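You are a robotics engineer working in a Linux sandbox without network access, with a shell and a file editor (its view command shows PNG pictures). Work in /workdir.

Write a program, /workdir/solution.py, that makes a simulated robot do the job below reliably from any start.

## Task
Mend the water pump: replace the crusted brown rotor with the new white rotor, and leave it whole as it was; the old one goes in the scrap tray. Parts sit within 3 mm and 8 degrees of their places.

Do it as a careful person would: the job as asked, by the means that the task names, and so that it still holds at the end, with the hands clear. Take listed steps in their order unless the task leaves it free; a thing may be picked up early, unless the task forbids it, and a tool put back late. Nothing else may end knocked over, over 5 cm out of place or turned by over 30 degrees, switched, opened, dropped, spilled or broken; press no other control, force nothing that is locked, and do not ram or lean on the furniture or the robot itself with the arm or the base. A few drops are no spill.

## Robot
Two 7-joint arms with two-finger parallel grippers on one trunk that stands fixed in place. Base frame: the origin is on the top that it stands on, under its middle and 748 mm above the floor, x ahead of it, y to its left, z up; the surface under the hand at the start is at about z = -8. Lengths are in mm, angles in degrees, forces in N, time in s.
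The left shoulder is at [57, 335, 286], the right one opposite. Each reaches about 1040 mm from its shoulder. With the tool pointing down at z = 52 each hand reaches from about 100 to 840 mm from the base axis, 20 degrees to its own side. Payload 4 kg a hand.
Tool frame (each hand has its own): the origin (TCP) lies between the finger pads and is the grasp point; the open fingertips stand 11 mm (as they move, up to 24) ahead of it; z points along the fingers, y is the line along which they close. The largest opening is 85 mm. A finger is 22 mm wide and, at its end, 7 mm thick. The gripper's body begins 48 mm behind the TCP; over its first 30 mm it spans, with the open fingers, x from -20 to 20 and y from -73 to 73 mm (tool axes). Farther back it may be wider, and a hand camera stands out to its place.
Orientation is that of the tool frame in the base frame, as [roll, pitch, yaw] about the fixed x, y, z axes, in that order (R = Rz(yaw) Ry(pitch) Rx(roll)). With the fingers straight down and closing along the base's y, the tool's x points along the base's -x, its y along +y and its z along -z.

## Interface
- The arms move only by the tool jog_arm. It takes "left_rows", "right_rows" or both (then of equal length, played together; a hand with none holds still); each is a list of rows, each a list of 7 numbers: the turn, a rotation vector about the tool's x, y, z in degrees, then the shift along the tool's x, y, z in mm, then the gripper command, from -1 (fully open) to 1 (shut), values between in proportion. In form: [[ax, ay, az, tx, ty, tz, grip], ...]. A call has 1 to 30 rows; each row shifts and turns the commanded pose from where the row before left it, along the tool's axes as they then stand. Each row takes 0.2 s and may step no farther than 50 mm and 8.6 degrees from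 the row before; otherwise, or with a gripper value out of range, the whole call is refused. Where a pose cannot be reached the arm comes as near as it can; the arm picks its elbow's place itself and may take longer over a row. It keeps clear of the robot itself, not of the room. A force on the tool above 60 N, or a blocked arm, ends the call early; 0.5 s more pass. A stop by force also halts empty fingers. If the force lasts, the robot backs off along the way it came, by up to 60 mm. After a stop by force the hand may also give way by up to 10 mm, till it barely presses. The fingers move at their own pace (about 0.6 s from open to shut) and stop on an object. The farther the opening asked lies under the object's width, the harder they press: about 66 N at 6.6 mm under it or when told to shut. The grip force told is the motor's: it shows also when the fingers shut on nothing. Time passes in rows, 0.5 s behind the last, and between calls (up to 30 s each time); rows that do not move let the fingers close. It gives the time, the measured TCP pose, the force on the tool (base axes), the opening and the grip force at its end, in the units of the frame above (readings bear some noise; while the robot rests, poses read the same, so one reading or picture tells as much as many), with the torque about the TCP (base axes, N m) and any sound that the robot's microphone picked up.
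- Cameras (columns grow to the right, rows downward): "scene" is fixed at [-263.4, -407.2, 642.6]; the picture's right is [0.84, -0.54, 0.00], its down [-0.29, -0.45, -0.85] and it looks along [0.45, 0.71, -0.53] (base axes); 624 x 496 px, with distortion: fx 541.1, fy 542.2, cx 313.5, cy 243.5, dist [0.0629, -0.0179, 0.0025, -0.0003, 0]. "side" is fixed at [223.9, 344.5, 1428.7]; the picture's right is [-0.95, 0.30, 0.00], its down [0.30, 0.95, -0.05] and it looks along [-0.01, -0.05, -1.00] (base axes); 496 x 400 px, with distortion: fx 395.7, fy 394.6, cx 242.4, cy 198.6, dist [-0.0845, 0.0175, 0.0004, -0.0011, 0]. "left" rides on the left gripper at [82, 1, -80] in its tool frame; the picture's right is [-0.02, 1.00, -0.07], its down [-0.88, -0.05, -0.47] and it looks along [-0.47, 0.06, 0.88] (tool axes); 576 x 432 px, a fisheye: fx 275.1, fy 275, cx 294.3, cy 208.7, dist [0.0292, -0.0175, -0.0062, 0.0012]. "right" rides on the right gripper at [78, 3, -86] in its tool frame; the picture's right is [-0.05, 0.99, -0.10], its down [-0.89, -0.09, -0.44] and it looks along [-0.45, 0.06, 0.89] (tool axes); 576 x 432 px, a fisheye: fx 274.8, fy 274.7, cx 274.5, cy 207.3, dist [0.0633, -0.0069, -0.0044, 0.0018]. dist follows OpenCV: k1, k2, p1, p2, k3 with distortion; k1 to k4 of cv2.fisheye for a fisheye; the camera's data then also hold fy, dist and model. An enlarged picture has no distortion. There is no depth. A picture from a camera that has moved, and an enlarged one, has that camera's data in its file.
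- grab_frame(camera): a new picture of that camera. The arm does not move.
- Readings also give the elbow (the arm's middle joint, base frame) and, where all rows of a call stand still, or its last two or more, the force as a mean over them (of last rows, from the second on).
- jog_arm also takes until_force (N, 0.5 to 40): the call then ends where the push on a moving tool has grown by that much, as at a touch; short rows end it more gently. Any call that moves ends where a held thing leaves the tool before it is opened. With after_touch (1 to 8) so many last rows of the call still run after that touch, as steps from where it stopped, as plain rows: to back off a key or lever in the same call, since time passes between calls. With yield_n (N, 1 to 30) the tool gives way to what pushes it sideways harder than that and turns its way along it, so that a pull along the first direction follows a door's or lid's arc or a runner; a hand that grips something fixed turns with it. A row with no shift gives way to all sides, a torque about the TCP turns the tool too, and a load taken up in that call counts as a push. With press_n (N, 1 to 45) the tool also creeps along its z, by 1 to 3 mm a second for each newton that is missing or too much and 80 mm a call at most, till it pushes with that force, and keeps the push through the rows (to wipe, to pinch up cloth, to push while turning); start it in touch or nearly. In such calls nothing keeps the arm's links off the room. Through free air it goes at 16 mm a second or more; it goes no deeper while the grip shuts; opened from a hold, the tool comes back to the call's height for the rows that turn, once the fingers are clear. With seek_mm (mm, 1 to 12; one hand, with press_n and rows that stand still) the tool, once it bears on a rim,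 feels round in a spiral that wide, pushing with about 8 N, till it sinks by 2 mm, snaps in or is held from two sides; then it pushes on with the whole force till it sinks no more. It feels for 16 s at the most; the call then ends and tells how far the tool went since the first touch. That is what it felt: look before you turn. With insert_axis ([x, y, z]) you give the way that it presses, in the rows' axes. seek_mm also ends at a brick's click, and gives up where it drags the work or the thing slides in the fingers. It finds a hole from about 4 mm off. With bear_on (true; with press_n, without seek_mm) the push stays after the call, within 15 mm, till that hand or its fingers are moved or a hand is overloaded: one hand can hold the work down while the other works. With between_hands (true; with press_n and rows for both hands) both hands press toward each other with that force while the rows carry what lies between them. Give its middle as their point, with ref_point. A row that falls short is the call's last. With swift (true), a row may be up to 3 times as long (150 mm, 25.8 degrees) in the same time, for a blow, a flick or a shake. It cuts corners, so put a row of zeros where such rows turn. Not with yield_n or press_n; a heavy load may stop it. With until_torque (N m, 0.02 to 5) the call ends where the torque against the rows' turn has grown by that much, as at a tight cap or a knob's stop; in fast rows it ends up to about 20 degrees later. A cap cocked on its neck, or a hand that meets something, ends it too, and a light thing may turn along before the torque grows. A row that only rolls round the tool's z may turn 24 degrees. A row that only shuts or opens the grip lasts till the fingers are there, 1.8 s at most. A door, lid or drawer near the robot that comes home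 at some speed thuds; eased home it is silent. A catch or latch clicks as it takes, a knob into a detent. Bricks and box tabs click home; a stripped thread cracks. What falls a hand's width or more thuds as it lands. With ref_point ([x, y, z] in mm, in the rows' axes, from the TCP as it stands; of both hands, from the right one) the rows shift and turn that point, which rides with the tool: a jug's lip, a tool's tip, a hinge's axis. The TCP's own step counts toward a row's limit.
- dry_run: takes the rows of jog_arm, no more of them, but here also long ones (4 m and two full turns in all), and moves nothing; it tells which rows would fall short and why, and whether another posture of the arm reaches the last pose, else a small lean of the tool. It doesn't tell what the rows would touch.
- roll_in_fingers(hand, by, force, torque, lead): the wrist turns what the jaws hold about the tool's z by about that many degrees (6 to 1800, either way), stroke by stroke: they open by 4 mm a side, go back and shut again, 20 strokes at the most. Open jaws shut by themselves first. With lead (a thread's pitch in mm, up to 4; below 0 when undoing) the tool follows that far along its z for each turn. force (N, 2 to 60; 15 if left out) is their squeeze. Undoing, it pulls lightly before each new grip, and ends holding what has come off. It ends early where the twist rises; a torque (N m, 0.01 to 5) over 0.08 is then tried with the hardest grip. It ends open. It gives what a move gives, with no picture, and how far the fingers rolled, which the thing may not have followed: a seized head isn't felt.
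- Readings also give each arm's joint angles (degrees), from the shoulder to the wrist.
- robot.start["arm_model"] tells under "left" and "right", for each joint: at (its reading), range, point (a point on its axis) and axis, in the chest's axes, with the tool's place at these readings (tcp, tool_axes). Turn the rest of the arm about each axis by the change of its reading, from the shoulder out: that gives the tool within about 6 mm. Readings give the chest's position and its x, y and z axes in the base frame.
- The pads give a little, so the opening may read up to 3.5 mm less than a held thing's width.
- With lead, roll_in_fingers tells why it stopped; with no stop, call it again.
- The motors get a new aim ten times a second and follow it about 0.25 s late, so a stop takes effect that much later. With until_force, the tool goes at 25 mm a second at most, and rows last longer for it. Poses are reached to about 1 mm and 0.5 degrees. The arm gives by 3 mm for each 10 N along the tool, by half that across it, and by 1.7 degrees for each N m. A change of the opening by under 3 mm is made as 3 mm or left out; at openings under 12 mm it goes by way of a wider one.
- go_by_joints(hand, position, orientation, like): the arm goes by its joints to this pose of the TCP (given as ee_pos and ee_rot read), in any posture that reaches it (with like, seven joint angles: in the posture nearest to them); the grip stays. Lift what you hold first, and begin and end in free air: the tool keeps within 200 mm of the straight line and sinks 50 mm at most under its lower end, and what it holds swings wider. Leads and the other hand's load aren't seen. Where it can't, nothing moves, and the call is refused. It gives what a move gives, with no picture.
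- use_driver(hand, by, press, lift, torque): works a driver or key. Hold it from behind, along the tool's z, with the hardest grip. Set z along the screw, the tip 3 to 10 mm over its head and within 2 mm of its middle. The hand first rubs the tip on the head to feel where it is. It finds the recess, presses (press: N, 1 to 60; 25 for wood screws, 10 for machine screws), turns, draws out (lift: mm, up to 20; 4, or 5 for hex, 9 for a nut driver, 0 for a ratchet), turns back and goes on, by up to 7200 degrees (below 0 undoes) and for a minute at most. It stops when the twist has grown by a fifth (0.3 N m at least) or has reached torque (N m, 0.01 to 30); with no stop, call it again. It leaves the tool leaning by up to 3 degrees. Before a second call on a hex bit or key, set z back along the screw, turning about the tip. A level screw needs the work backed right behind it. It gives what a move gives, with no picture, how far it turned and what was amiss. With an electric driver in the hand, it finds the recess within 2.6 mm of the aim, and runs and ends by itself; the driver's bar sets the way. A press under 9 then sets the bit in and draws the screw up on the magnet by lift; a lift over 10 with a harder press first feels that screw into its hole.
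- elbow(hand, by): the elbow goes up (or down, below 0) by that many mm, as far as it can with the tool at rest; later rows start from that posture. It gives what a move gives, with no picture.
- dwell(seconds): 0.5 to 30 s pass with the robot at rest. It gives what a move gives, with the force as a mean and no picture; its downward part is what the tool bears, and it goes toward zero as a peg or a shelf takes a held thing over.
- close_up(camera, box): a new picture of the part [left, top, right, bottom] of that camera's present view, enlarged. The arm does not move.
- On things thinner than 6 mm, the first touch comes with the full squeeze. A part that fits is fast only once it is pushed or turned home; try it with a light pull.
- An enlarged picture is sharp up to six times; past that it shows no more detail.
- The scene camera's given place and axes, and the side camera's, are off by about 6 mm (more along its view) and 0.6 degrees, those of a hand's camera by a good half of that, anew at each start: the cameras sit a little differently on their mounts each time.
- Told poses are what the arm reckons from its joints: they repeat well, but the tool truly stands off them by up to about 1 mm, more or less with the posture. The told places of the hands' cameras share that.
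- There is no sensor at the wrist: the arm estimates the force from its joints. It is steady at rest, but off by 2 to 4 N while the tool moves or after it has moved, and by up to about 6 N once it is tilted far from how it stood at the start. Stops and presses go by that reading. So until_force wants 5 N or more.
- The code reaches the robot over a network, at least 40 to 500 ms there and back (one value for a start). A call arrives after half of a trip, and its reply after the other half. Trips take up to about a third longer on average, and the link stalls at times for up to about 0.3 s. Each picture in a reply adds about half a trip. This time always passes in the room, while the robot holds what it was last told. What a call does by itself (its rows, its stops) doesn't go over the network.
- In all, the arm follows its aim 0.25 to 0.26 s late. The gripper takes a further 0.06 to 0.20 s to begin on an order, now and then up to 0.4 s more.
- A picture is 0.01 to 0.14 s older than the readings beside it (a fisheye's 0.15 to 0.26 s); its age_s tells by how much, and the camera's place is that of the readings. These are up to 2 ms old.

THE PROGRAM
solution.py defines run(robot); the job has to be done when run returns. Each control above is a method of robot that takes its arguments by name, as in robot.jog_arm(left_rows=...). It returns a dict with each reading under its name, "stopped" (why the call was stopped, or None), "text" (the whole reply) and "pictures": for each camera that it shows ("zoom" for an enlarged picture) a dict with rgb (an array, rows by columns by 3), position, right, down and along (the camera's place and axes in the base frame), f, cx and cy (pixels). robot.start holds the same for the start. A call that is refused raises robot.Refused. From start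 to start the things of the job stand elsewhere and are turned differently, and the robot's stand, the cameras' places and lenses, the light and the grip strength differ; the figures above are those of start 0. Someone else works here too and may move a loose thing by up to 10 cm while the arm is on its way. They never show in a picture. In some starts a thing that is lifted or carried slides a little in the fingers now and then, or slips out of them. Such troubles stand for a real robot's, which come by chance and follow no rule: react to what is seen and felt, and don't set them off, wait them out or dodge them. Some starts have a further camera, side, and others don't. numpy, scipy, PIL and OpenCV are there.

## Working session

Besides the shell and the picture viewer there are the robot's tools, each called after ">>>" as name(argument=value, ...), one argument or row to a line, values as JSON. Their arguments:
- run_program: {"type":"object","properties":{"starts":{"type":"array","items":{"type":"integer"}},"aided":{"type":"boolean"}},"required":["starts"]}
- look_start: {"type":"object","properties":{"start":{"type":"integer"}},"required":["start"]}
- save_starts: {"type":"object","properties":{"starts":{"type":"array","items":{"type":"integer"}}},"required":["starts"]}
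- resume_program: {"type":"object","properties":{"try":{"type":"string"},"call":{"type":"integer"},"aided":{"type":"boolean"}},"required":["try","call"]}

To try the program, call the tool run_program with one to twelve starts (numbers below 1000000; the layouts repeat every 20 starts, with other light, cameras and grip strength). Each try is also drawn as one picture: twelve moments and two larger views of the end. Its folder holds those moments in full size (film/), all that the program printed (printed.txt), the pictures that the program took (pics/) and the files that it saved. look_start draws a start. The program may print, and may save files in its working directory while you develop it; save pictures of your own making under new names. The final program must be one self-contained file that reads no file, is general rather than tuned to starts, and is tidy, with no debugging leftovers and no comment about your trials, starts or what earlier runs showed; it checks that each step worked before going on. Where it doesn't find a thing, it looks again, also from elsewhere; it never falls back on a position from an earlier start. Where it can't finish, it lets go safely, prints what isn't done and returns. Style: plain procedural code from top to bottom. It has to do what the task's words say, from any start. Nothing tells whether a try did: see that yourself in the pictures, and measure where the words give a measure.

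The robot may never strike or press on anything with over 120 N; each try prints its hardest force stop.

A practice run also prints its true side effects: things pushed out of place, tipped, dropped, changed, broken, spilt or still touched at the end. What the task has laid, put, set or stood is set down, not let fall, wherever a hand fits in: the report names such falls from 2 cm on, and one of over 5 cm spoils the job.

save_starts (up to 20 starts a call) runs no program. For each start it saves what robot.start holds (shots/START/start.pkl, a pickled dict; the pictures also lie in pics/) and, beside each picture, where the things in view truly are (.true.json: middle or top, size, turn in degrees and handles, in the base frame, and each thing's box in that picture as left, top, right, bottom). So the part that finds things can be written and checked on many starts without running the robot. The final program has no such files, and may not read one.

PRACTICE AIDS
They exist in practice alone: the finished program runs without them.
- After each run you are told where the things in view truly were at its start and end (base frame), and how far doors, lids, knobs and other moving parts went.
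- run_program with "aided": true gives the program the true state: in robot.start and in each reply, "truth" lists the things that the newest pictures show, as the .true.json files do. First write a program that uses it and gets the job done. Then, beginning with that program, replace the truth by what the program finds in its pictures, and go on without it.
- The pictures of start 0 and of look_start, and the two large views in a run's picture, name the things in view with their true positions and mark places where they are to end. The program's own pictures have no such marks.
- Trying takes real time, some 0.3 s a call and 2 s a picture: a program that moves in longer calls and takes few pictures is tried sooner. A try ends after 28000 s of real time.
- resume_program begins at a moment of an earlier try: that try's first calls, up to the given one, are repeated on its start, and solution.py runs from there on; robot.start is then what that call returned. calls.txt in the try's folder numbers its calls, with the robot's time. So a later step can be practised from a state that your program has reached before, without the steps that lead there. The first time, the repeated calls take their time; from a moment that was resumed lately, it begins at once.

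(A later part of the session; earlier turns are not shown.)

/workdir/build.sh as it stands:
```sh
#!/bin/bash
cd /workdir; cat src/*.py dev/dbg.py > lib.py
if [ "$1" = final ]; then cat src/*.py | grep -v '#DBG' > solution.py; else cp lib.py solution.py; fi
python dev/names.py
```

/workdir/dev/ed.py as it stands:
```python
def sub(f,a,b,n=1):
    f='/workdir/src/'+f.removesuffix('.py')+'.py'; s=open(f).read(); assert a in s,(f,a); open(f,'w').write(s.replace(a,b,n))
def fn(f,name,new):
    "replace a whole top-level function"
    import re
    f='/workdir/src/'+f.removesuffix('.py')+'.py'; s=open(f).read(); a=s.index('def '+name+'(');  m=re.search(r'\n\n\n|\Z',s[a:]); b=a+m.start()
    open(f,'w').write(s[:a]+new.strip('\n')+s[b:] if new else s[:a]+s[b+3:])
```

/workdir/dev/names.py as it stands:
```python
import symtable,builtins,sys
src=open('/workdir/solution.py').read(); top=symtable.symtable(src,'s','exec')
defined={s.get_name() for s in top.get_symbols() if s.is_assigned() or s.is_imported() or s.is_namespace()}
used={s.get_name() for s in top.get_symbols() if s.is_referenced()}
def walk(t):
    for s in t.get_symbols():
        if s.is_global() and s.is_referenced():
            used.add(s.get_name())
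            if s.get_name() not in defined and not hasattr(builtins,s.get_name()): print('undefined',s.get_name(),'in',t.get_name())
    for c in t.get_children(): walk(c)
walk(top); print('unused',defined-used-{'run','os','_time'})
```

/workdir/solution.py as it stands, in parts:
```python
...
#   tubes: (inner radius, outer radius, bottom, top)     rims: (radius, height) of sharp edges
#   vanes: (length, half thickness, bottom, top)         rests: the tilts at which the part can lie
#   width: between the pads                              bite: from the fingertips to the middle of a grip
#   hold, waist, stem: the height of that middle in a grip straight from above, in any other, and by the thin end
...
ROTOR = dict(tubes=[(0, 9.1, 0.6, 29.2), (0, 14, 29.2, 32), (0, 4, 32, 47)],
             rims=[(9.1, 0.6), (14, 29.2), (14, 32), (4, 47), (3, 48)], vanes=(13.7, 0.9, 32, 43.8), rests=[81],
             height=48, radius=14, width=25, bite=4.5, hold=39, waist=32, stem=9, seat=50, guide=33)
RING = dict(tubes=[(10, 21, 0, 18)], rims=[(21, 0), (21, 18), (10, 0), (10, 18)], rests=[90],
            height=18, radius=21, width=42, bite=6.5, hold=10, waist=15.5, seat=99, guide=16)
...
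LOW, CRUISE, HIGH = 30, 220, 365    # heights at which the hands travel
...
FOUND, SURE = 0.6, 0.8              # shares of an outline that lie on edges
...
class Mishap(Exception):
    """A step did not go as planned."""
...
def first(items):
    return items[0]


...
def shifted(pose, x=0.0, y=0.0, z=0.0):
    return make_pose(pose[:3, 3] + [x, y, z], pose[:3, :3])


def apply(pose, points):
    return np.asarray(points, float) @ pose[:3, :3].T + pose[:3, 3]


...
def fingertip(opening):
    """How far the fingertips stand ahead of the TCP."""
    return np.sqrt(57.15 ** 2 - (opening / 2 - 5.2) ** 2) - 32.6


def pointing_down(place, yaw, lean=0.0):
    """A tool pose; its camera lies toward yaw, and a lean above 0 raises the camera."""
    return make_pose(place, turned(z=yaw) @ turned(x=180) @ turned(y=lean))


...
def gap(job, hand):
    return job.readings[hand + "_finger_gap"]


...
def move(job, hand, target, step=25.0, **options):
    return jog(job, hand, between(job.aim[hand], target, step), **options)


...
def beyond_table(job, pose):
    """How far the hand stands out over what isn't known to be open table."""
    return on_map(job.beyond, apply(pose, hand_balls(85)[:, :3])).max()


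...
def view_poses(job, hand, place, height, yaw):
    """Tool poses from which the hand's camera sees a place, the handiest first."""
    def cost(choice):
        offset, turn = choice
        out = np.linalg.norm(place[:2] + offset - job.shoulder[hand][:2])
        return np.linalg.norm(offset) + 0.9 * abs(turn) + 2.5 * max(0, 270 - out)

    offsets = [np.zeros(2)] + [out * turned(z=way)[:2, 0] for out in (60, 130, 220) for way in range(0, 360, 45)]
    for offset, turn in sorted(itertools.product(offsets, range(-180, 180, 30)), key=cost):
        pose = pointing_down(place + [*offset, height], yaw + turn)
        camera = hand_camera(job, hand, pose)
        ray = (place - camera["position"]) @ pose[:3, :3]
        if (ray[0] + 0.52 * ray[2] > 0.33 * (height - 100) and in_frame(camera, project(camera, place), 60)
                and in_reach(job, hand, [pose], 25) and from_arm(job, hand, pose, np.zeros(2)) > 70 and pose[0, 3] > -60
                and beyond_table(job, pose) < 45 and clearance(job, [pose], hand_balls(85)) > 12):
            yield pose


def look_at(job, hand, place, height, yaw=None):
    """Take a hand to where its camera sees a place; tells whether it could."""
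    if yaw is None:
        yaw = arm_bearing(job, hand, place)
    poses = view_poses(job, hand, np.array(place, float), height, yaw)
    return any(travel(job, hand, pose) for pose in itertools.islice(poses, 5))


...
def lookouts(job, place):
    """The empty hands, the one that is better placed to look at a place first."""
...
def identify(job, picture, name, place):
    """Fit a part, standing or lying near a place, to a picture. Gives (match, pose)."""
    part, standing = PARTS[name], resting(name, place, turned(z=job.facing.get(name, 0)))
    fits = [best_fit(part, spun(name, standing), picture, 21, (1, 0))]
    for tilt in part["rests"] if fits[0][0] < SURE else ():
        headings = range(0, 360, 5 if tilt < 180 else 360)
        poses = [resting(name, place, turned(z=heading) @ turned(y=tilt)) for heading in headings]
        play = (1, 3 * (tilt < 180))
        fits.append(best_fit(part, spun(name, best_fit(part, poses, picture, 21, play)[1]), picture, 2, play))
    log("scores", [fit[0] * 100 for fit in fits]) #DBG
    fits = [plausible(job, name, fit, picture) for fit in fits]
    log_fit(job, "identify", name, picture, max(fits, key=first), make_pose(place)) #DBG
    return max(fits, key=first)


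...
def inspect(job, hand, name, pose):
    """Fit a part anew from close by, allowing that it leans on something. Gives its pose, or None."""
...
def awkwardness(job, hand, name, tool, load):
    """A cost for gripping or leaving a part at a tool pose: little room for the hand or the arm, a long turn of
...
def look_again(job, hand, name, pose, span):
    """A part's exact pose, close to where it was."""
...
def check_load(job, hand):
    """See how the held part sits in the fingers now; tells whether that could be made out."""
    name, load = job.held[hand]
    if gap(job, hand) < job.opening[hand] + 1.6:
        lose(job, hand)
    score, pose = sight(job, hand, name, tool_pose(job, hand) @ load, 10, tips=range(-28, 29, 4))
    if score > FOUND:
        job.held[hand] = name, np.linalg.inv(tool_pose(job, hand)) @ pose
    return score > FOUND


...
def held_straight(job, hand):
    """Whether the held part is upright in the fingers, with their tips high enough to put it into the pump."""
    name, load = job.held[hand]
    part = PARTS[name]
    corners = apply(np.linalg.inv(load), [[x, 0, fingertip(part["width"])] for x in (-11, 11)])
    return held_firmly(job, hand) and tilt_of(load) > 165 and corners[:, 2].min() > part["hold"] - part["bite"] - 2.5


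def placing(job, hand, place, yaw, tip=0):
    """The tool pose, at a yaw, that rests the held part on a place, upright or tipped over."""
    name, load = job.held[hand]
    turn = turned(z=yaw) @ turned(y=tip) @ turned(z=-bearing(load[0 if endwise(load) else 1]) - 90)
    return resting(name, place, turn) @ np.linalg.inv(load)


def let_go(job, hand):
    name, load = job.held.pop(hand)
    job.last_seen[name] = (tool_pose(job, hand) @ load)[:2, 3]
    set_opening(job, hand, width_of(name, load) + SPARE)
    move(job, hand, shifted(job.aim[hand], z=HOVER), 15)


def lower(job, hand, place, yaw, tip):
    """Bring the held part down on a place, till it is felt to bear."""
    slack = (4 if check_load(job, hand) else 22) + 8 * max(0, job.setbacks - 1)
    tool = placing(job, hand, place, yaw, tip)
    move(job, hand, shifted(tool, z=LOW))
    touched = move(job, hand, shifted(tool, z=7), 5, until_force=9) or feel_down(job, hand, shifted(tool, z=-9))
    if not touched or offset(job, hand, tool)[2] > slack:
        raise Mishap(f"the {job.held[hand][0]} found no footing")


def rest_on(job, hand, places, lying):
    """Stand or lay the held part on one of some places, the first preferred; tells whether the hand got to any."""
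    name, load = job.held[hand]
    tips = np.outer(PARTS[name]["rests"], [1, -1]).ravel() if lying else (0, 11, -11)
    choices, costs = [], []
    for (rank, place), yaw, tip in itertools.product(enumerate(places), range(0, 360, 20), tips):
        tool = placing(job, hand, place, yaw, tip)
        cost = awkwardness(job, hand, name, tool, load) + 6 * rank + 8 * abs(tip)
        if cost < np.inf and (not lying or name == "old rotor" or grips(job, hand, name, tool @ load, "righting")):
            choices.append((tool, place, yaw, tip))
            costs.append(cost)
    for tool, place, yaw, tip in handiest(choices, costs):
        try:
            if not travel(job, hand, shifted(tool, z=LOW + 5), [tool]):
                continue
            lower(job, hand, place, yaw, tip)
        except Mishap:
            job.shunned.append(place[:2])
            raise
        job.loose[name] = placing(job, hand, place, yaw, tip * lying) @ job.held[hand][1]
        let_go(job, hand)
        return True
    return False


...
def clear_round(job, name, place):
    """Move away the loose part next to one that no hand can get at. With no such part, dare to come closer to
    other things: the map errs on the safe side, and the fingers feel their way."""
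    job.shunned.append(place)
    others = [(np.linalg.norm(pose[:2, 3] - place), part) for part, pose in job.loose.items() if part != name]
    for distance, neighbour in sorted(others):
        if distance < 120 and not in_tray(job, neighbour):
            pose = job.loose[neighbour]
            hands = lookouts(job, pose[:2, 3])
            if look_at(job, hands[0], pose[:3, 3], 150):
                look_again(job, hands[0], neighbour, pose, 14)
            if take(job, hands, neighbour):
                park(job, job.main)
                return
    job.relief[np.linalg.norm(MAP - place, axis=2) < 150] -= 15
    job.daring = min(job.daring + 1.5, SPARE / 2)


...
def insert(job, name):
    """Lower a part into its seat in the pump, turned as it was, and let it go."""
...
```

View /workdir/pics/m.png

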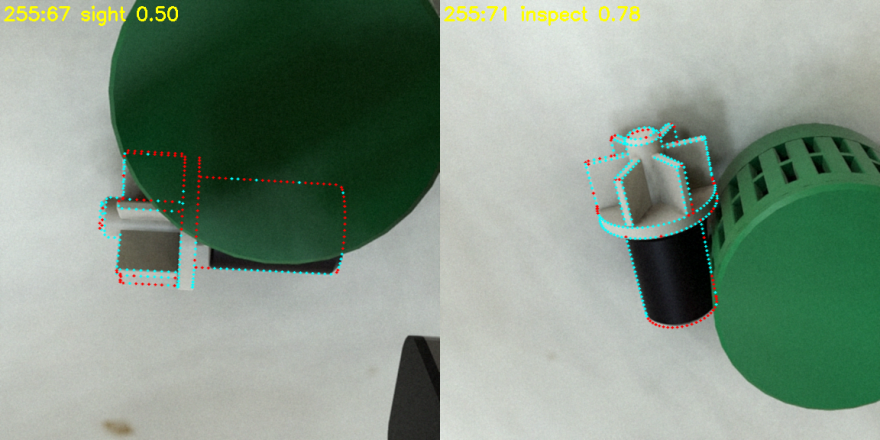

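View /workdir/runs/034_start255/film.png

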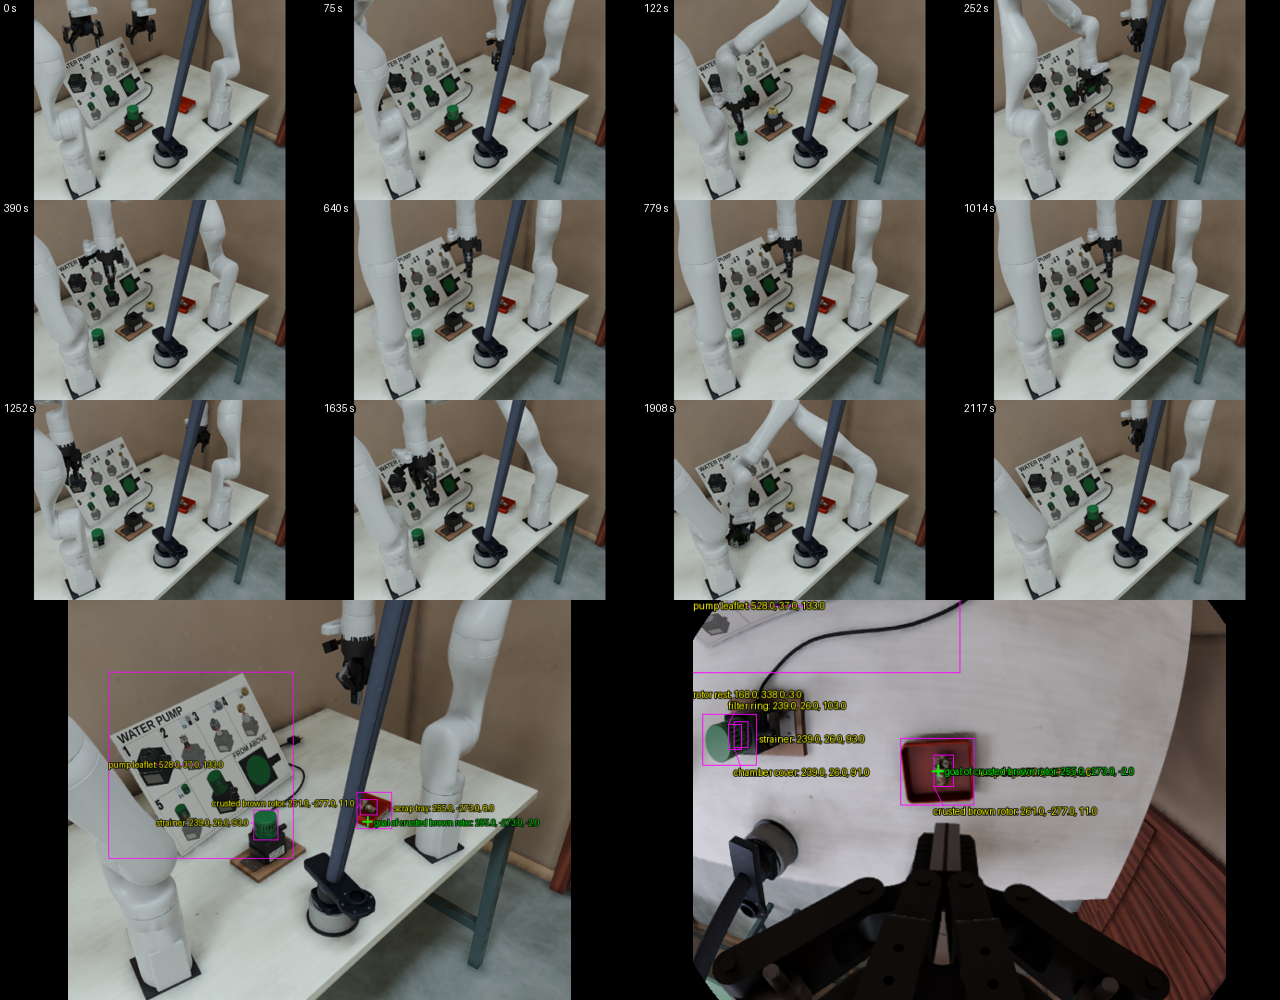

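```bash
cd /workdir && cat > /tmp/e.py <<'EOF'
import sys; sys.path.insert(0,'/workdir/dev')
from ed import *
sub('b_parts','''#   vanes: (length, half thickness, bottom, top)         rests: the tilts at which the part can lie
''','''#   vanes: (length, half thickness, bottom, top)         rests, leans: the tilts at which it can lie, or be propped
''')
sub('b_parts','''vanes=(13.7, 0.9, 32, 43.8), rests=[81],
             height=48, radius=14, width=25, bite=4.5, hold=39, waist=32, stem=9, seat=50, guide=33)''',
'''vanes=(13.7, 0.9, 32, 43.8),
             rests=[81], leans=[157, 30, 43],
             height=48, radius=14, width=25, bite=4.5, hold=39, waist=32, stem=9, seat=50, guide=33)''')
sub('h_find','''    for tilt in part["rests"] if fits[0][0] < SURE else ():
        headings = range(0, 360, 5 if tilt < 180 else 360)
''','''    for tilt in part["rests"] + part.get("leans", []) * (name in job.last_seen):
        if fits[-1][0] > SURE:
            break
        headings = np.arange(0, 360, 5 / np.sin(np.radians(tilt)) if tilt < 180 else 360)
''')
sub('h_find','''        if (ray[0] + 0.52''','''        overhang = np.interp(np.linalg.norm(camera["position"][:2]), [450, 570], [45, -25])    # far out may be a wall
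        if (ray[0] + 0.52''')
sub('h_find','beyond_table(job, pose) < 45','beyond_table(job, pose) < overhang')
sub('c_geom','''def pointing_down(''','''def finger_corners(opening):
    return [[x, side * (opening / 2 + 7), fingertip(opening)] for x in (-11, 11) for side in (-1, 1)]


def pointing_down(''')
sub('i_task','''[[x, 0, fingertip(part["width"])] for x in (-11, 11)])''','''finger_corners(part["width"]))''')
sub('i_task','''part["hold"] - part["bite"] - 2.5''','''part["hold"] - part["bite"] - 2.8''')
sub('i_task','load, 10, tips=range','load, 14, tips=range')
sub('i_task','''def let_go(''','''def tips_clear(job, hand, tool, place):
    """The tool pose, raised if the part sits so deep in the fingers that their tips would meet the place first."""
    lowest = apply(tool, finger_corners(gap(job, hand)))[:, 2].min()
    return shifted(tool, z=np.clip(place[2] + 3 - lowest, 0, 20))


def let_go(''')
sub('i_task','''    tool = placing(job, hand, place, yaw, tip)
    move(job, hand, shifted(tool, z=LOW))''','''    tool = tips_clear(job, hand, placing(job, hand, place, yaw, tip), place)
    move(job, hand, shifted(tool, z=LOW))''')
sub('i_task','''        cost = awkwardness(job, hand, name, tool, load) + 6 * rank + 8 * abs(tip)
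''','''        raised = tips_clear(job, hand, tool, place)
        cost = awkwardness(job, hand, name, raised, load) + 6 * rank + 8 * abs(tip) + 20 * (raised - tool)[2, 3]
''')
sub('i_task','choices.append((tool, place, yaw, tip))','choices.append((raised, place, yaw, tip))')
sub('i_task','''            pose = job.loose[neighbour]
            hands = lookouts(job, pose[:2, 3])
            if look_at(job, hands[0], pose[:3, 3], 150):
                look_again(job, hands[0], neighbour, pose, 14)
''','''            hands = lookouts(job, job.loose[neighbour][:2, 3])
            pose = inspect(job, hands[0], neighbour, job.loose.pop(neighbour))
            if pose is None:
                raise Mishap(f"the {neighbour} isn't where it was")
            job.loose[neighbour] = pose
''')
EOF
python /tmp/e.py && ./build.sh && awk 'length>120' src/*.py | grep -v DBG; grep -c . solution.py
```

```text
unused set()
1512
```

>>> run_program(
  starts=[254,255,268,270,264,266,267,269,271,272,273,276],
)

```text
start 254: the program ran to its end; ended at 796 s after 356 calls; force stops 0; side effects: pump rest was pushed out of place; picture: runs/035_start254/film.png
truly, at the start (base frame, mm): new white rotor middle [16.0, 144.0, 18.0], turned 104.0 degrees; filter ring middle [241.0, -169.0, 102.0], turned -54.0 degrees; chamber cover middle [241.0, -169.0, 90.0], turned -54.0 degrees; strainer middle [241.0, -169.0, 92.0], turned -54.0 degrees; pump scrap top [353.0, -383.0, -2.0], turned -77.0 degrees; pump leaflet middle [531.0, -63.0, 127.0], turned -46.0 degrees; scrap tray middle [353.0, -383.0, 8.0], turned -77.0 degrees
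truly, at the end (base frame, mm): new white rotor middle [242.0, -170.0, 68.0], turned 69.0 degrees; filter ring middle [242.0, -169.0, 102.0], turned -53.0 degrees; chamber cover middle [241.0, -169.0, 90.0], turned -53.0 degrees; strainer middle [241.0, -169.0, 92.0], turned -50.0 degrees; crusted brown rotor middle [349.0, -381.0, 11.0], turned -17.0 degrees; pump scrap top [354.0, -384.0, -2.0], turned -77.0 degrees; rotor rest middle [79.0, 72.0, 2.0], turned 49.0 degrees; scrap tray middle [354.0, -384.0, 8.0], turned -77.0 degrees; pump leaflet middle [531.0, -63.0, 127.0], turned -46.0 degrees
The pump is mended and the old rotor is in the scrap tray.
calls 355 t 795.3 | mishaps 136:old rotor L 215:new rotor L

start 255: the program ran to its end; ended at 935 s after 443 calls; force stops 0; side effects: none; picture: runs/035_start255/film.png
truly, at the start (base frame, mm): new white rotor middle [140.0, 222.0, 19.0], turned 31.0 degrees; chamber cover middle [239.0, 26.0, 91.0], turned -76.0 degrees; strainer middle [239.0, 26.0, 93.0], turned -76.0 degrees; pump scrap top [255.0, -273.0, -2.0], turned -67.0 degrees; pump leaflet middle [528.0, 37.0, 133.0], turned -66.0 degrees; scrap tray middle [255.0, -273.0, 8.0], turned -67.0 degrees
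truly, at the end (base frame, mm): new white rotor middle [239.0, 25.0, 69.0], turned -135.0 degrees; filter ring middle [240.0, 26.0, 103.0], turned -76.0 degrees; chamber cover middle [239.0, 26.0, 91.0], turned -76.0 degrees; strainer middle [239.0, 26.0, 93.0], turned -74.0 degrees; crusted brown rotor middle [258.0, -278.0, 11.0], turned -73.0 degrees; pump scrap top [255.0, -273.0, -2.0], turned -67.0 degrees; scrap tray middle [255.0, -273.0, 8.0], turned -67.0 degrees; pump leaflet middle [528.0, 37.0, 133.0], turned -66.0 degrees
The pump is mended and the old rotor is in the scrap tray.
calls 443 t 935.1 | mishaps 125:old rotor L 219:a pose was out of reach 290:new rotor L 399:strainer isn't where it was

start 268: the program ran to its end; ended at 370 s after 247 calls; force stops 0; side effects: none; picture: runs/035_start268/film.png
truly, at the start (base frame, mm): new white rotor middle [148.0, 251.0, 22.0], turned 31.0 degrees; filter ring middle [212.0, 263.0, 106.0], turned -82.0 degrees; chamber cover middle [212.0, 263.0, 94.0], turned -82.0 degrees; strainer middle [212.0, 263.0, 96.0], turned -82.0 degrees; pump scrap top [136.0, -65.0, 1.0], turned -122.0 degrees; pump leaflet middle [448.0, 355.0, 140.0], turned -74.0 degrees; scrap tray middle [136.0, -65.0, 11.0], turned -122.0 degrees
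truly, at the end (base frame, mm): new white rotor middle [212.0, 262.0, 72.0], turned 158.0 degrees; filter ring middle [212.0, 262.0, 106.0], turned -81.0 degrees; chamber cover middle [212.0, 263.0, 94.0], turned -81.0 degrees; strainer middle [212.0, 263.0, 96.0], turned -77.0 degrees; crusted brown rotor middle [136.0, -62.0, 25.0], turned -80.0 degrees; pump scrap top [136.0, -65.0, 1.0], turned -122.0 degrees; rotor rest middle [112.0, 583.0, 6.0], turned -42.0 degrees; scrap tray middle [136.0, -65.0, 11.0], turned -122.0 degrees; pump leaflet middle [448.0, 355.0, 140.0], turned -74.0 degrees
The pump is mended and the old rotor is in the scrap tray.
calls 247 t 369.7 | mishaps 122:new rotor doesn't show between fingers 157:new rotor L

start 270: the program ran to its end; ended at 675 s after 353 calls; force stops 0; side effects: none; picture: runs/035_start270/film.png
truly, at the start (base frame, mm): new white rotor middle [150.0, 269.0, 20.0], turned 102.0 degrees; filter ring middle [201.0, 130.0, 105.0], turned -78.0 degrees; chamber cover middle [201.0, 130.0, 93.0], turned -78.0 degrees; strainer middle [201.0, 130.0, 95.0], turned -78.0 degrees; pump scrap top [193.0, -214.0, 1.0], turned -50.0 degrees; pump leaflet middle [475.0, 229.0, 138.0], turned -80.0 degrees; scrap tray middle [193.0, -214.0, 11.0], turned -50.0 degrees
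truly, at the end (base frame, mm): new white rotor middle [200.0, 130.0, 70.0], turned -78.0 degrees; filter ring middle [201.0, 130.0, 105.0], turned -78.0 degrees; chamber cover middle [201.0, 130.0, 93.0], turned -78.0 degrees; strainer middle [201.0, 130.0, 95.0], turned -77.0 degrees; crusted brown rotor middle [193.0, -208.0, 25.0], turned -98.0 degrees; pump scrap top [191.0, -216.0, 1.0], turned -51.0 degrees; scrap tray middle [191.0, -216.0, 11.0], turned -51.0 degrees
The pump is mended and the old rotor is in the scrap tray.
calls 353 t 674.6 | mishaps 111:old rotor L 203:new rotor L

start 264: the program ran to its end; ended at 1550 s after 511 calls; force stops 0; side effects: none; picture: runs/035_start264/film.png
truly, at the start (base frame, mm): new white rotor middle [260.0, 73.0, 15.0], turned -145.0 degrees; filter ring middle [254.0, -65.0, 99.0], turned -75.0 degrees; chamber cover middle [254.0, -65.0, 87.0], turned -75.0 degrees; strainer middle [254.0, -65.0, 89.0], turned -75.0 degrees; pump scrap top [204.0, -301.0, -6.0], turned -105.0 degrees; pump leaflet middle [550.0, -61.0, 128.0], turned -60.0 degrees; scrap tray middle [204.0, -301.0, 4.0], turned -105.0 degrees
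truly, at the end (base frame, mm): 
Stopped, as the fingers missed the new rotor. Not done: the new rotor isn't fitted; the cover with the ring isn't fitted; the strainer isn't fitted.
calls 511 t 1550.0 | mishaps 145:new rotor L 189:new rotor isn't where it was 237:new rotor isn't where it was 292:fingers missed new rotor 305:fingers missed new rotor 322:fingers missed new rotor 340:fingers missed new rotor 353:fingers missed new rotor 364:fingers missed new rotor

start 266: the program ran to its end; ended at 342 s after 209 calls; force stops 0; side effects: none; picture: runs/035_start266/film.png
truly, at the start (base frame, mm): 
truly, at the end (base frame, mm): 
The pump is mended and the old rotor is in the scrap tray.
calls 209 t 341.1 | mishaps

start 267: the program ran to its end; ended at 700 s after 378 calls; force stops 0; side effects: none; picture: runs/035_start267/film.png
truly, at the start (base frame, mm): new white rotor middle [190.0, 245.0, 19.0], turned -93.0 degrees; filter ring middle [199.0, 104.0, 103.0], turned -90.0 degrees; chamber cover middle [199.0, 104.0, 91.0], turned -90.0 degrees; strainer middle [199.0, 104.0, 93.0], turned -90.0 degrees; pump scrap top [231.0, -178.0, -1.0], turned -73.0 degrees; pump leaflet middle [514.0, 63.0, 125.0], turned -80.0 degrees; scrap tray middle [231.0, -178.0, 10.0], turned -73.0 degrees; rotor rest middle [180.0, 352.0, 3.0], turned -105.0 degrees
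truly, at the end (base frame, mm): new white rotor middle [198.0, 104.0, 69.0], turned 30.0 degrees; filter ring middle [199.0, 105.0, 103.0], turned -85.0 degrees; chamber cover middle [199.0, 104.0, 91.0], turned -90.0 degrees; strainer middle [199.0, 104.0, 93.0], turned -90.0 degrees; crusted brown rotor middle [232.0, -177.0, 12.0], turned 72.0 degrees; pump scrap top [230.0, -179.0, -1.0], turned -71.0 degrees; scrap tray middle [230.0, -179.0, 10.0], turned -71.0 degrees; rotor rest middle [180.0, 352.0, 3.0], turned -105.0 degrees; pump leaflet middle [514.0, 63.0, 125.0], turned -80.0 degrees
The pump is mended and the old rotor is in the scrap tray.
calls 378 t 700.3 | mishaps 118:old rotor L 217:new rotor L

start 269: the program ran to its end; ended at 504 s after 307 calls; force stops 0; side effects: none; picture: runs/035_start269/film.png
truly, at the start (base frame, mm): new white rotor middle [261.0, 63.0, 16.0], turned 61.0 degrees; filter ring middle [167.0, -94.0, 101.0], turned -77.0 degrees; chamber cover middle [167.0, -94.0, 89.0], turned -77.0 degrees; strainer middle [167.0, -94.0, 91.0], turned -77.0 degrees; pump scrap top [243.0, -393.0, -4.0], turned -135.0 degrees; pump leaflet middle [482.0, -113.0, 133.0], turned -70.0 degrees; scrap tray middle [243.0, -393.0, 6.0], turned -135.0 degrees
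truly, at the end (base frame, mm): new white rotor middle [168.0, -93.0, 66.0], turned 46.0 degrees; filter ring middle [167.0, -94.0, 101.0], turned -78.0 degrees; chamber cover middle [167.0, -94.0, 89.0], turned -78.0 degrees; strainer middle [167.0, -94.0, 91.0], turned -76.0 degrees; crusted brown rotor middle [250.0, -397.0, 9.0], turned -108.0 degrees; pump scrap top [243.0, -393.0, -4.0], turned -135.0 degrees; scrap tray middle [243.0, -393.0, 6.0], turned -135.0 degrees; pump leaflet middle [482.0, -113.0, 133.0], turned -70.0 degrees
The pump is mended and the old rotor is in the scrap tray.
calls 307 t 503.8 | mishaps 96:cover with ring L 124:old rotor L 204:new rotor isn't where it was

start 271: the program ran to its end; ended at 957 s after 501 calls; force stops 0; side effects: none; picture: runs/035_start271/film.png
truly, at the start (base frame, mm): new white rotor middle [235.0, -76.0, 22.0], turned 156.0 degrees; filter ring middle [250.0, -278.0, 106.0], turned -81.0 degrees; chamber cover middle [250.0, -278.0, 94.0], turned -81.0 degrees; strainer middle [250.0, -278.0, 96.0], turned -81.0 degrees; pump scrap top [279.0, -564.0, 2.0], turned -108.0 degrees; pump leaflet middle [465.0, -182.0, 140.0], turned -65.0 degrees; scrap tray middle [279.0, -564.0, 12.0], turned -108.0 degrees; rotor rest middle [226.0, 55.0, 6.0], turned -137.0 degrees
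truly, at the end (base frame, mm): new white rotor middle [251.0, -279.0, 72.0], turned 42.0 degrees; filter ring middle [250.0, -278.0, 106.0], turned -81.0 degrees; chamber cover middle [250.0, -278.0, 94.0], turned -81.0 degrees; strainer middle [250.0, -278.0, 96.0], turned -81.0 degrees; crusted brown rotor middle [283.0, -564.0, 15.0], turned -169.0 degrees; pump scrap top [280.0, -563.0, 2.0], turned -108.0 degrees; rotor rest middle [235.0, 58.0, 6.0], turned -133.0 degrees; scrap tray middle [280.0, -563.0, 12.0], turned -108.0 degrees; pump leaflet middle [478.0, -173.0, 140.0], turned -69.0 degrees
The pump is mended and the old rotor is in the scrap tray.
calls 498 t 956.5 | mishaps 115:old rotor L 169:old rotor L 279:new rotor L 371:new rotor L

start 272: the program ran to its end; ended at 582 s after 312 calls; force stops 0; side effects: none; picture: runs/035_start272/film.png
truly, at the start (base frame, mm): new white rotor middle [113.0, 168.0, 16.0], turned 178.0 degrees; filter ring middle [185.0, 130.0, 100.0], turned -76.0 degrees; chamber cover middle [185.0, 130.0, 88.0], turned -76.0 degrees; strainer middle [185.0, 130.0, 90.0], turned -76.0 degrees; pump scrap top [256.0, -206.0, -4.0], turned -85.0 degrees; pump leaflet middle [492.0, 253.0, 124.0], turned -80.0 degrees; scrap tray middle [256.0, -206.0, 5.0], turned -85.0 degrees
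truly, at the end (base frame, mm): new white rotor middle [185.0, 130.0, 66.0], turned -132.0 degrees; filter ring middle [184.0, 129.0, 100.0], turned -76.0 degrees; chamber cover middle [185.0, 130.0, 88.0], turned -76.0 degrees; strainer middle [185.0, 130.0, 90.0], turned -76.0 degrees; crusted brown rotor middle [258.0, -206.0, 8.0], turned 149.0 degrees; pump scrap top [256.0, -207.0, -4.0], turned -85.0 degrees; rotor rest middle [59.0, 483.0, 0.0], turned -126.0 degrees; scrap tray middle [256.0, -207.0, 5.0], turned -85.0 degrees
The pump is mended and the old rotor is in the scrap tray.
calls 312 t 582.1 | mishaps 118:old rotor L

start 273: the program ran to its end; ended at 994 s after 406 calls; force stops 0; side effects: none; picture: runs/035_start273/film.png
truly, at the start (base frame, mm): new white rotor middle [85.0, 223.0, 21.0], turned 78.0 degrees; filter ring middle [165.0, 140.0, 106.0], turned -76.0 degrees; chamber cover middle [165.0, 140.0, 94.0], turned -76.0 degrees; strainer middle [165.0, 140.0, 96.0], turned -76.0 degrees; pump scrap top [182.0, -52.0, 1.0], turned -90.0 degrees; pump leaflet middle [410.0, 312.0, 124.0], turned -61.0 degrees; scrap tray middle [182.0, -52.0, 11.0], turned -90.0 degrees; rotor rest middle [114.0, 490.0, 5.0], turned -127.0 degrees
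truly, at the end (base frame, mm): new white rotor middle [165.0, 140.0, 71.0], turned 45.0 degrees; filter ring middle [164.0, 139.0, 106.0], turned -78.0 degrees; chamber cover middle [165.0, 140.0, 94.0], turned -84.0 degrees; strainer middle [165.0, 140.0, 96.0], turned -75.0 degrees; crusted brown rotor middle [186.0, -49.0, 14.0], turned 27.0 degrees; pump scrap top [182.0, -54.0, 1.0], turned -89.0 degrees; rotor rest middle [114.0, 490.0, 5.0], turned -127.0 degrees; scrap tray middle [182.0, -54.0, 11.0], turned -89.0 degrees; pump leaflet middle [410.0, 312.0, 124.0], turned -61.0 degrees
The pump is mended and the old rotor is in the scrap tray.
calls 406 t 992.8 | mishaps 105:old rotor L 207:new rotor L

start 276: the program ran to its end; ended at 481 s after 284 calls; force stops 0; side effects: pump rotor is still touched; picture: runs/035_start276/film.png
truly, at the start (base frame, mm): new white rotor middle [296.0, 255.0, 21.0], turned -148.0 degrees; filter ring middle [194.0, 90.0, 105.0], turned -89.0 degrees; chamber cover middle [194.0, 90.0, 93.0], turned -89.0 degrees; strainer middle [194.0, 90.0, 95.0], turned -89.0 degrees; pump scrap top [102.0, -174.0, 1.0], turned -104.0 degrees; pump leaflet middle [538.0, 127.0, 120.0], turned -89.0 degrees; rotor rest middle [212.0, 428.0, 5.0], turned -74.0 degrees
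truly, at the end (base frame, mm): new white rotor middle [119.0, 313.0, 10.0], turned 173.0 degrees; filter ring middle [247.0, -66.0, 27.0], turned -102.0 degrees; chamber cover middle [247.0, -66.0, 15.0], turned -102.0 degrees; strainer middle [326.0, 156.0, 21.0], turned -102.0 degrees; crusted brown rotor middle [101.0, -171.0, 25.0], turned -140.0 degrees; pump scrap top [102.0, -174.0, 1.0], turned -104.0 degrees; rotor rest middle [212.0, 428.0, 5.0], turned -74.0 degrees; scrap tray middle [102.0, -174.0, 11.0], turned -104.0 degrees; pump leaflet middle [538.0, 127.0, 120.0], turned -89.0 degrees
Stopped, as the new rotor left the fingers. Not done: the new rotor isn't fitted; the cover with the ring isn't fitted; the strainer isn't fitted.
calls 279 t 480.7 | mishaps 181:new rotor L 235:stopped in row 4 (right hand): arm was blocked 237:stopped in row 1 (right hand): arm was blocked 239:stopped in row 1 (right hand): arm was blocked 241:stopped in row 1 (right hand): arm was blocked 243:stopped in row 1 (right hand): arm was blocked 245:stopped in row 1 (right hand): arm was blocked 247:stopped in row 1 (right hand): arm was blocked 249:stopped in row 1 (right hand): arm was blocked
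```

```bash
cd /workdir && ./L 035_start276 181 280 210 | grep -v -E "scores|spots|STEP" | head -70
```

```text
181   . jog r t321 1 <228.6 144.4 154.6 y90 t179.8> g13.6 q3=-1 q7=20 e7 
181 DEV DROP new rotor <228.6 144.4 154.6 y90 t179.8>
181 MISHAP the new rotor left the fingers
182   . jog r t323 7 <229.0 144.3 209.5 y90 t179.8> g13.6 q3=-1 q7=20 e8 
184   . jog r t326 8 <228.3 144.4 307.4 y70 t179.9> g13.6 q3=2 q7=1 e1 
186 fit34 identify new rotor 0.76 <251.7 182.9 6.9 y-52 t80.1> d [-14.0 -0.5 9.9]
188   . jog r t339 10 <275.1 189.5 120.7 y68 t179.9> g13.6 q3=4 q7=2 e3 
189 fit35 inspect new rotor 0.86 <252.6 183.1 7.2 y-52 t80.1> d [0.9 0.2 0.3]
191   . jog r t343 11 <262.0 185.2 84.0 y16 t179.9> g13.6 q3=16 q7=-41 e42 
192   . jog r t344 1 <262.0 185.2 84.2 y16 t179.8> g36.3 q3=16 q7=-41 e42 
193 fit36 sight new rotor 0.89 <253.1 183.2 7.2 y-52 t80.1> d [0.4 0.1 0.0]
193 fit37 tipped new rotor 0.90 <252.8 183.2 6.2 y-52 t80.0> d [0.2 0.1 -1.0]
194   . jog r t349 12 <261.3 185.0 28.8 y16 t179.2> g36.3 q3=15 q7=-40 e41 
195   . jog r t350 1 <261.4 184.9 29.0 y16 t179.1> g36.3 q3=15 q7=-40 e41 
196 fit38 sight new rotor 0.91 <253.4 183.2 7.2 y-52 t80.1> d [0.3 -0.1 -0.0]
197   . jog r t352 2 <262.3 185.7 28.2 y16 t179.4> g36.3 q3=14 q7=-40 e40 
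198   . jog r t354 1 <262.2 185.6 28.2 y16 t179.4> g18.9 q3=14 q7=-40 e40 
199   . jog r t356 7 <262.4 185.6 44.4 y16 t179.4> g18.9 q3=15 q7=-40 e41 
200   . jog r t358 5 <262.6 185.3 77.9 y16 t179.4> g18.9 q3=15 q7=-41 e40 
202   . jog r t365 12 <251.9 230.2 61.8 y81 t178.7> g18.9 q3=0 q7=10 e6 
203 fit39 sight new rotor 0.89 <250.9 220.4 41.0 y10 t81.2> d [0.5 -0.4 0.0]
203 fit40 tipped new rotor 0.91 <250.7 219.9 40.1 y10 t81.3> d [0.3 -0.9 -0.9]
204   . jog r t368 1 <251.2 230.0 56.8 y80 t178.7> g18.9 q3=0 q7=9 e6 
205   . jog r t370 5 <251.1 230.5 34.2 y80 t178.7> g18.9 q3=0 q7=9 e6 
206   . jog r t372 9 <251.1 229.9 28.4 y80 t178.7> g18.9 q3=0 q7=9 e6 UF
207   . jog r t373 1 <251.1 229.8 28.4 y80 t178.7> g36.3 q3=0 q7=9 e6 
208   . jog r t375 4 <251.4 230.0 82.5 y80 t178.7> g36.3 q3=-0 q7=9 e7 
210   . jog r t377 5 <256.9 257.3 84.6 y80 t163.8> g36.3 q3=1 q7=8 e5 
211   . jog r t378 1 <256.9 257.3 84.8 y80 t163.8> g43.1 q3=1 q7=8 e5 
212 fit41 sight new rotor 0.90 <246.1 219.2 6.4 y3 t81.2> d [-3.8 -1.4 0.1]
212 fit42 tipped new rotor 0.91 <246.2 220.1 6.7 y3 t80.4> d [-3.7 -0.6 0.4]
214   . jog r t382 4 <251.2 256.7 85.5 y83 t163.6> g43.1 q3=1 q7=10 e5 
215 fit43 sight new rotor 0.88 <245.9 218.9 6.4 y2 t81.2> d [-0.2 -0.4 -0.0]
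215 fit44 tipped new rotor 0.94 <246.2 219.9 7.0 y3 t80.4> d [0.1 0.7 0.6]
216   . jog r t384 2 <251.0 255.3 84.4 y82 t163.3> g43.1 q3=1 q7=9 e4 
217   . jog r t387 11 <251.0 254.9 29.6 y82 t163.3> g43.1 q3=1 q7=9 e4 
218   . jog r t388 1 <251.0 255.0 29.7 y82 t163.3> g43.1 q3=1 q7=9 e4 
219 fit45 sight new rotor 0.91 <246.3 219.0 6.4 y3 t81.2> d [0.3 0.2 0.0]
220   . jog r t391 2 <250.7 256.0 29.7 y83 t163.3> g43.1 q3=1 q7=10 e4 
221   . jog r t392 1 <250.7 256.2 29.9 y83 t163.3> g27.6 q3=1 q7=10 e4 
222   . jog r t395 7 <250.6 256.4 46.1 y83 t163.4> g27.6 q3=1 q7=10 e5 
223   . jog r t396 5 <250.5 255.8 79.0 y83 t163.4> g27.6 q3=1 q7=10 e5 
225   . jog r t400 7 <197.7 222.8 79.6 y56 t175.4> g27.6 q3=5 q7=-18 e10 
226   . jog r t404 7 <135.9 184.6 79.7 y25 t150.8> g27.6 q3=16 q7=-102 e45 
227   . jog r t407 6 <82.2 152.7 79.8 y-2 t129.8> g27.6 q3=-28 q7=-155 e106 
227 go_by_joints refused
228   . jog r t410 6 <47.1 130.7 73.0 y-19 t115.7> g27.6 q3=-31 q7=-162 e104 
229 fit46 sight new rotor 0.88 <63.7 124.5 32.4 y-61 t0.2> d [0.2 -0.3 0.0]
229 fit47 tipped new rotor 0.88 <63.6 124.9 33.2 y-61 t0.5> d [0.2 0.2 0.9]
230   . jog r t412 1 <47.5 130.9 67.9 y-19 t115.6> g27.6 q3=-30 q7=-162 e103 
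231   . jog r t414 5 <47.1 131.6 44.5 y-19 t115.7> g27.6 q3=-30 q7=-162 e100 
232   . jog r t416 9 <47.6 131.7 37.4 y-19 t115.7> g27.6 q3=-29 q7=-162 e99 UF
233   . jog r t418 1 <47.6 131.7 37.4 y-19 t115.7> g43.7 q3=-29 q7=-162 e99 
234   . jog r t419 4 <47.1 131.4 61.3 y-20 t115.7> g43.1 q3=-29 q7=-162 e98 stopped in row 4 (right hand): the arm was blocked (arm near the robot's body)
235   . jog r t420 1 <47.7 131.1 36.4 y-19 t115.6> g43.1 q3=-28 q7=-162 e95 
235 MISHAP stopped in row 4 (right hand): the arm was blocked (arm near the robot's body)
236   . jog r t421 7 <47.8 131.0 36.6 y-19 t115.7> g43.1 q3=-28 q7=-162 e95 stopped in row 1 (right hand): the arm was blocked (arm near the robot's body)
237   . jog r t422 1 <47.8 130.9 36.5 y-19 t115.7> g43.1 q3=-28 q7=-162 e95 
237 MISHAP stopped in row 1 (right hand): the arm was blocked (arm near the robot's body)
238   . jog r t423 7 <47.8 130.9 36.5 y-19 t115.7> g43.1 q3=-28 q7=-162 e95 stopped in row 1 (right hand): the arm was blocked (arm near the robot's body)
239   . jog r t424 1 <47.8 130.9 36.5 y-19 t115.7> g43.1 q3=-28 q7=-162 e96 
239 MISHAP stopped in row 1 (right hand): the arm was blocked (arm near the robot's body)
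240   . jog r t425 7 <47.8 130.9 36.5 y-19 t115.7> g43.1 q3=-28 q7=-162 e96 stopped in row 1 (right hand): the arm was blocked (arm near the robot's body)
241   . jog r t426 1 <47.8 130.9 36.5 y-19 t115.7> g43.1 q3=-28 q7=-162 e96 
241 MISHAP stopped in row 1 (right hand): the arm was blocked (arm near the robot's body)
242   . jog r t427 7 <47.8 130.9 36.5 y-19 t115.7> g43.1 q3=-28 q7=-162 e95 stopped in row 1 (right hand): the arm was blocked (arm near the robot's body)
243   . jog r t428 1 <47.8 130.9 36.5 y-19 t115.7> g43.1 q3=-28 q7=-162 e96 
243 MISHAP stopped in row 1 (right hand): the arm was blocked (arm near the robot's body)
244   . jog r t428 7 <47.8 130.9 36.5 y-19 t115.7> g43.1 q3=-28 q7=-162 e95 stopped in row 1 (right hand): the arm was blocked (arm near the robot's body)
245   . jog r t430 1 <47.8 130.9 36.5 y-19 t115.7> g43.1 q3=-28 q7=-162 e96 
```

```bash
cd /workdir && ./L 035_start264 145 325 170 | grep -E "MISHAP|DROP|sight|tipped|inspect|leaning|calibr| 1 <" | head -70
```

```text
145   . jog l t212 1 <255.1 -42.4 148.0 y-64 t179.6> g12.7 q3=4 q7=3 e2 
145 DEV DROP new rotor <255.1 -42.4 148.0 y-64 t179.6>
145 MISHAP the new rotor left the fingers
149 fit26 inspect new rotor 0.34 <256.2 -69.0 49.3 y-53 t0.0> d [2.3 -3.6 0.7]
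149 fit27 leaning new rotor 0.36 <249.0 -82.6 45.2 y-55 t29.1> d [-5.0 -17.2 -3.5]
184 fit57 inspect new rotor 0.71 <258.6 -83.0 116.1 y-68 t155.6> d [0.4 -3.5 -0.2]
184 fit58 leaning new rotor 0.75 <259.9 -80.7 114.5 y-68 t157.8> d [1.7 -1.3 -1.7]
188   . jog l t456 1 <254.1 -58.9 158.7 y99 t147.1> g42.9 q3=15 q7=-68 e19 
189 fit59 sight new rotor 0.26 <269.7 -72.4 116.1 y-46 t155.6> d [11.1 10.6 -0.0]
189 fit60 tipped new rotor 0.28 <258.5 -83.9 103.1 y-63 t152.4> d [-0.1 -1.0 -13.0]
189 MISHAP the new rotor isn't where it was
196 fit61 inspect new rotor 0.31 <260.5 -70.8 48.8 y-83 t0.0> d [6.5 -5.3 0.1]
196 fit62 leaning new rotor 0.37 <248.2 -83.1 44.6 y-64 t30.2> d [-5.7 -17.7 -4.0]
229 fit89 inspect new rotor 0.55 <262.9 -81.6 117.4 y-82 t160.6> d [3.4 -2.6 0.4]
229 fit90 leaning new rotor 0.75 <257.9 -78.9 105.7 y-84 t156.1> d [-1.6 0.0 -11.3]
232   . jog l t678 1 <256.4 -76.0 172.6 y-81 t179.7> g36.7 q3=-5 q7=14 e18 
233 fit91 sight new rotor 0.50 <255.5 -83.0 105.7 y-117 t156.1> d [-2.4 -4.2 -0.0]
233 fit92 tipped new rotor 0.62 <259.0 -86.2 116.5 y-85 t156.8> d [1.1 -7.4 10.8]
237 fit93 sight new rotor 0.59 <257.6 -89.9 116.5 y-77 t156.8> d [-1.3 -3.7 0.0]
237 fit94 tipped new rotor 0.65 <260.8 -95.3 122.1 y-85 t150.7> d [1.9 -9.1 5.5]
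237 MISHAP the new rotor isn't where it was
241 fit95 inspect new rotor 0.31 <260.0 -71.4 48.5 y-39 t0.0> d [6.1 -6.0 -0.2]
241 fit96 leaning new rotor 0.33 <251.7 -65.1 55.8 y-74 t17.7> d [-2.3 0.4 7.2]
278 fit128 inspect new rotor 0.52 <260.2 -82.1 116.8 y-76 t161.1> d [2.2 -3.5 -0.1]
278 fit129 leaning new rotor 0.74 <259.6 -80.0 109.2 y-33 t156.2> d [1.6 -1.4 -7.7]
281   . jog l t926 1 <252.4 -65.7 154.4 y-63 t171.2> g42.9 q3=1 q7=-0 e4 
282 fit130 sight new rotor 0.63 <259.3 -79.7 109.2 y-15 t156.2> d [-0.3 0.2 0.0]
282 fit131 tipped new rotor 0.74 <257.1 -75.6 98.5 y-16 t157.0> d [-2.4 4.4 -10.8]
285   . jog l t930 1 <255.6 -73.1 165.2 y-62 t179.8> g36.7 q3=1 q7=-1 e3 
286 fit132 sight new rotor 0.56 <258.8 -78.5 98.5 y7 t157.0> d [1.6 -2.9 0.0]
286 fit133 tipped new rotor 0.75 <258.7 -77.5 95.5 y-14 t150.8> d [1.5 -1.9 -3.0]
289   . jog l t936 1 <258.1 -75.4 107.2 y-62 t174.0> g36.7 q3=2 q7=1 e1 
290 fit134 sight new rotor 0.40 <258.9 -73.0 95.5 y-4 t150.8> d [0.3 4.5 -0.0]
290 fit135 tipped new rotor 0.44 <260.1 -80.1 94.3 y-12 t144.7> d [1.4 -2.6 -1.2]
291   . jog l t938 1 <258.1 -75.4 107.1 y-62 t174.0> g5.7 q3=2 q7=1 e1 
292   . jog l t939 1 <258.1 -75.4 107.0 y-62 t174.0> g36.5 q3=2 q7=1 e1 
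292 MISHAP the fingers missed the new rotor
296 fit136 sight new rotor 0.65 <258.5 -77.0 95.5 y-4 t150.8> d [-0.2 0.5 0.0]
296 fit137 tipped new rotor 0.74 <257.8 -76.6 97.4 y-5 t154.3> d [-0.9 0.9 1.9]
299 fit138 sight new rotor 0.59 <257.6 -77.0 97.4 y-25 t154.3> d [-0.2 -0.4 -0.0]
299 fit139 tipped new rotor 0.74 <258.7 -78.2 96.2 y-4 t150.6> d [1.0 -1.6 -1.2]
302   . jog l t951 1 <256.9 -75.1 107.9 y-62 t176.2> g36.5 q3=1 q7=-1 e3 
303 fit140 sight new rotor 0.41 <258.7 -79.1 96.2 y13 t150.6> d [-0.1 -1.0 -0.0]
303 fit141 tipped new rotor 0.50 <260.1 -79.5 93.0 y-2 t145.4> d [1.3 -1.4 -3.2]
304   . jog l t954 1 <256.9 -75.1 107.8 y-62 t176.2> g6.8 q3=1 q7=-1 e3 
305   . jog l t955 1 <256.9 -75.1 107.8 y-62 t176.2> g35.9 q3=1 q7=-1 e3 
305 MISHAP the fingers missed the new rotor
309 fit142 sight new rotor 0.48 <259.8 -79.9 96.2 y-21 t150.6> d [1.1 -1.8 -0.0]
309 fit143 tipped new rotor 0.75 <258.9 -76.3 89.2 y-2 t145.8> d [0.1 1.9 -7.0]
312 fit144 sight new rotor 0.64 <259.3 -75.9 89.2 y-8 t145.8> d [0.4 0.4 0.0]
312 fit145 tipped new rotor 0.70 <258.3 -75.5 90.5 y-9 t149.5> d [-0.6 0.8 1.3]
315   . jog l t968 1 <256.8 -69.8 102.4 y-62 t174.9> g35.9 q3=-0 q7=5 e7 
316 fit146 sight new rotor 0.57 <259.0 -77.5 90.5 y-26 t149.5> d [0.7 -2.0 0.0]
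316 fit147 tipped new rotor 0.64 <260.1 -78.7 93.2 y-9 t146.4> d [1.8 -3.2 2.7]
321   . jog l t974 1 <258.1 -73.8 105.2 y-62 t175.9> g5.9 q3=-0 q7=5 e7 
322   . jog l t975 1 <258.2 -73.9 106.4 y-62 t175.9> g35.9 q3=-0 q7=5 e7 
322 MISHAP the fingers missed the new rotor
```

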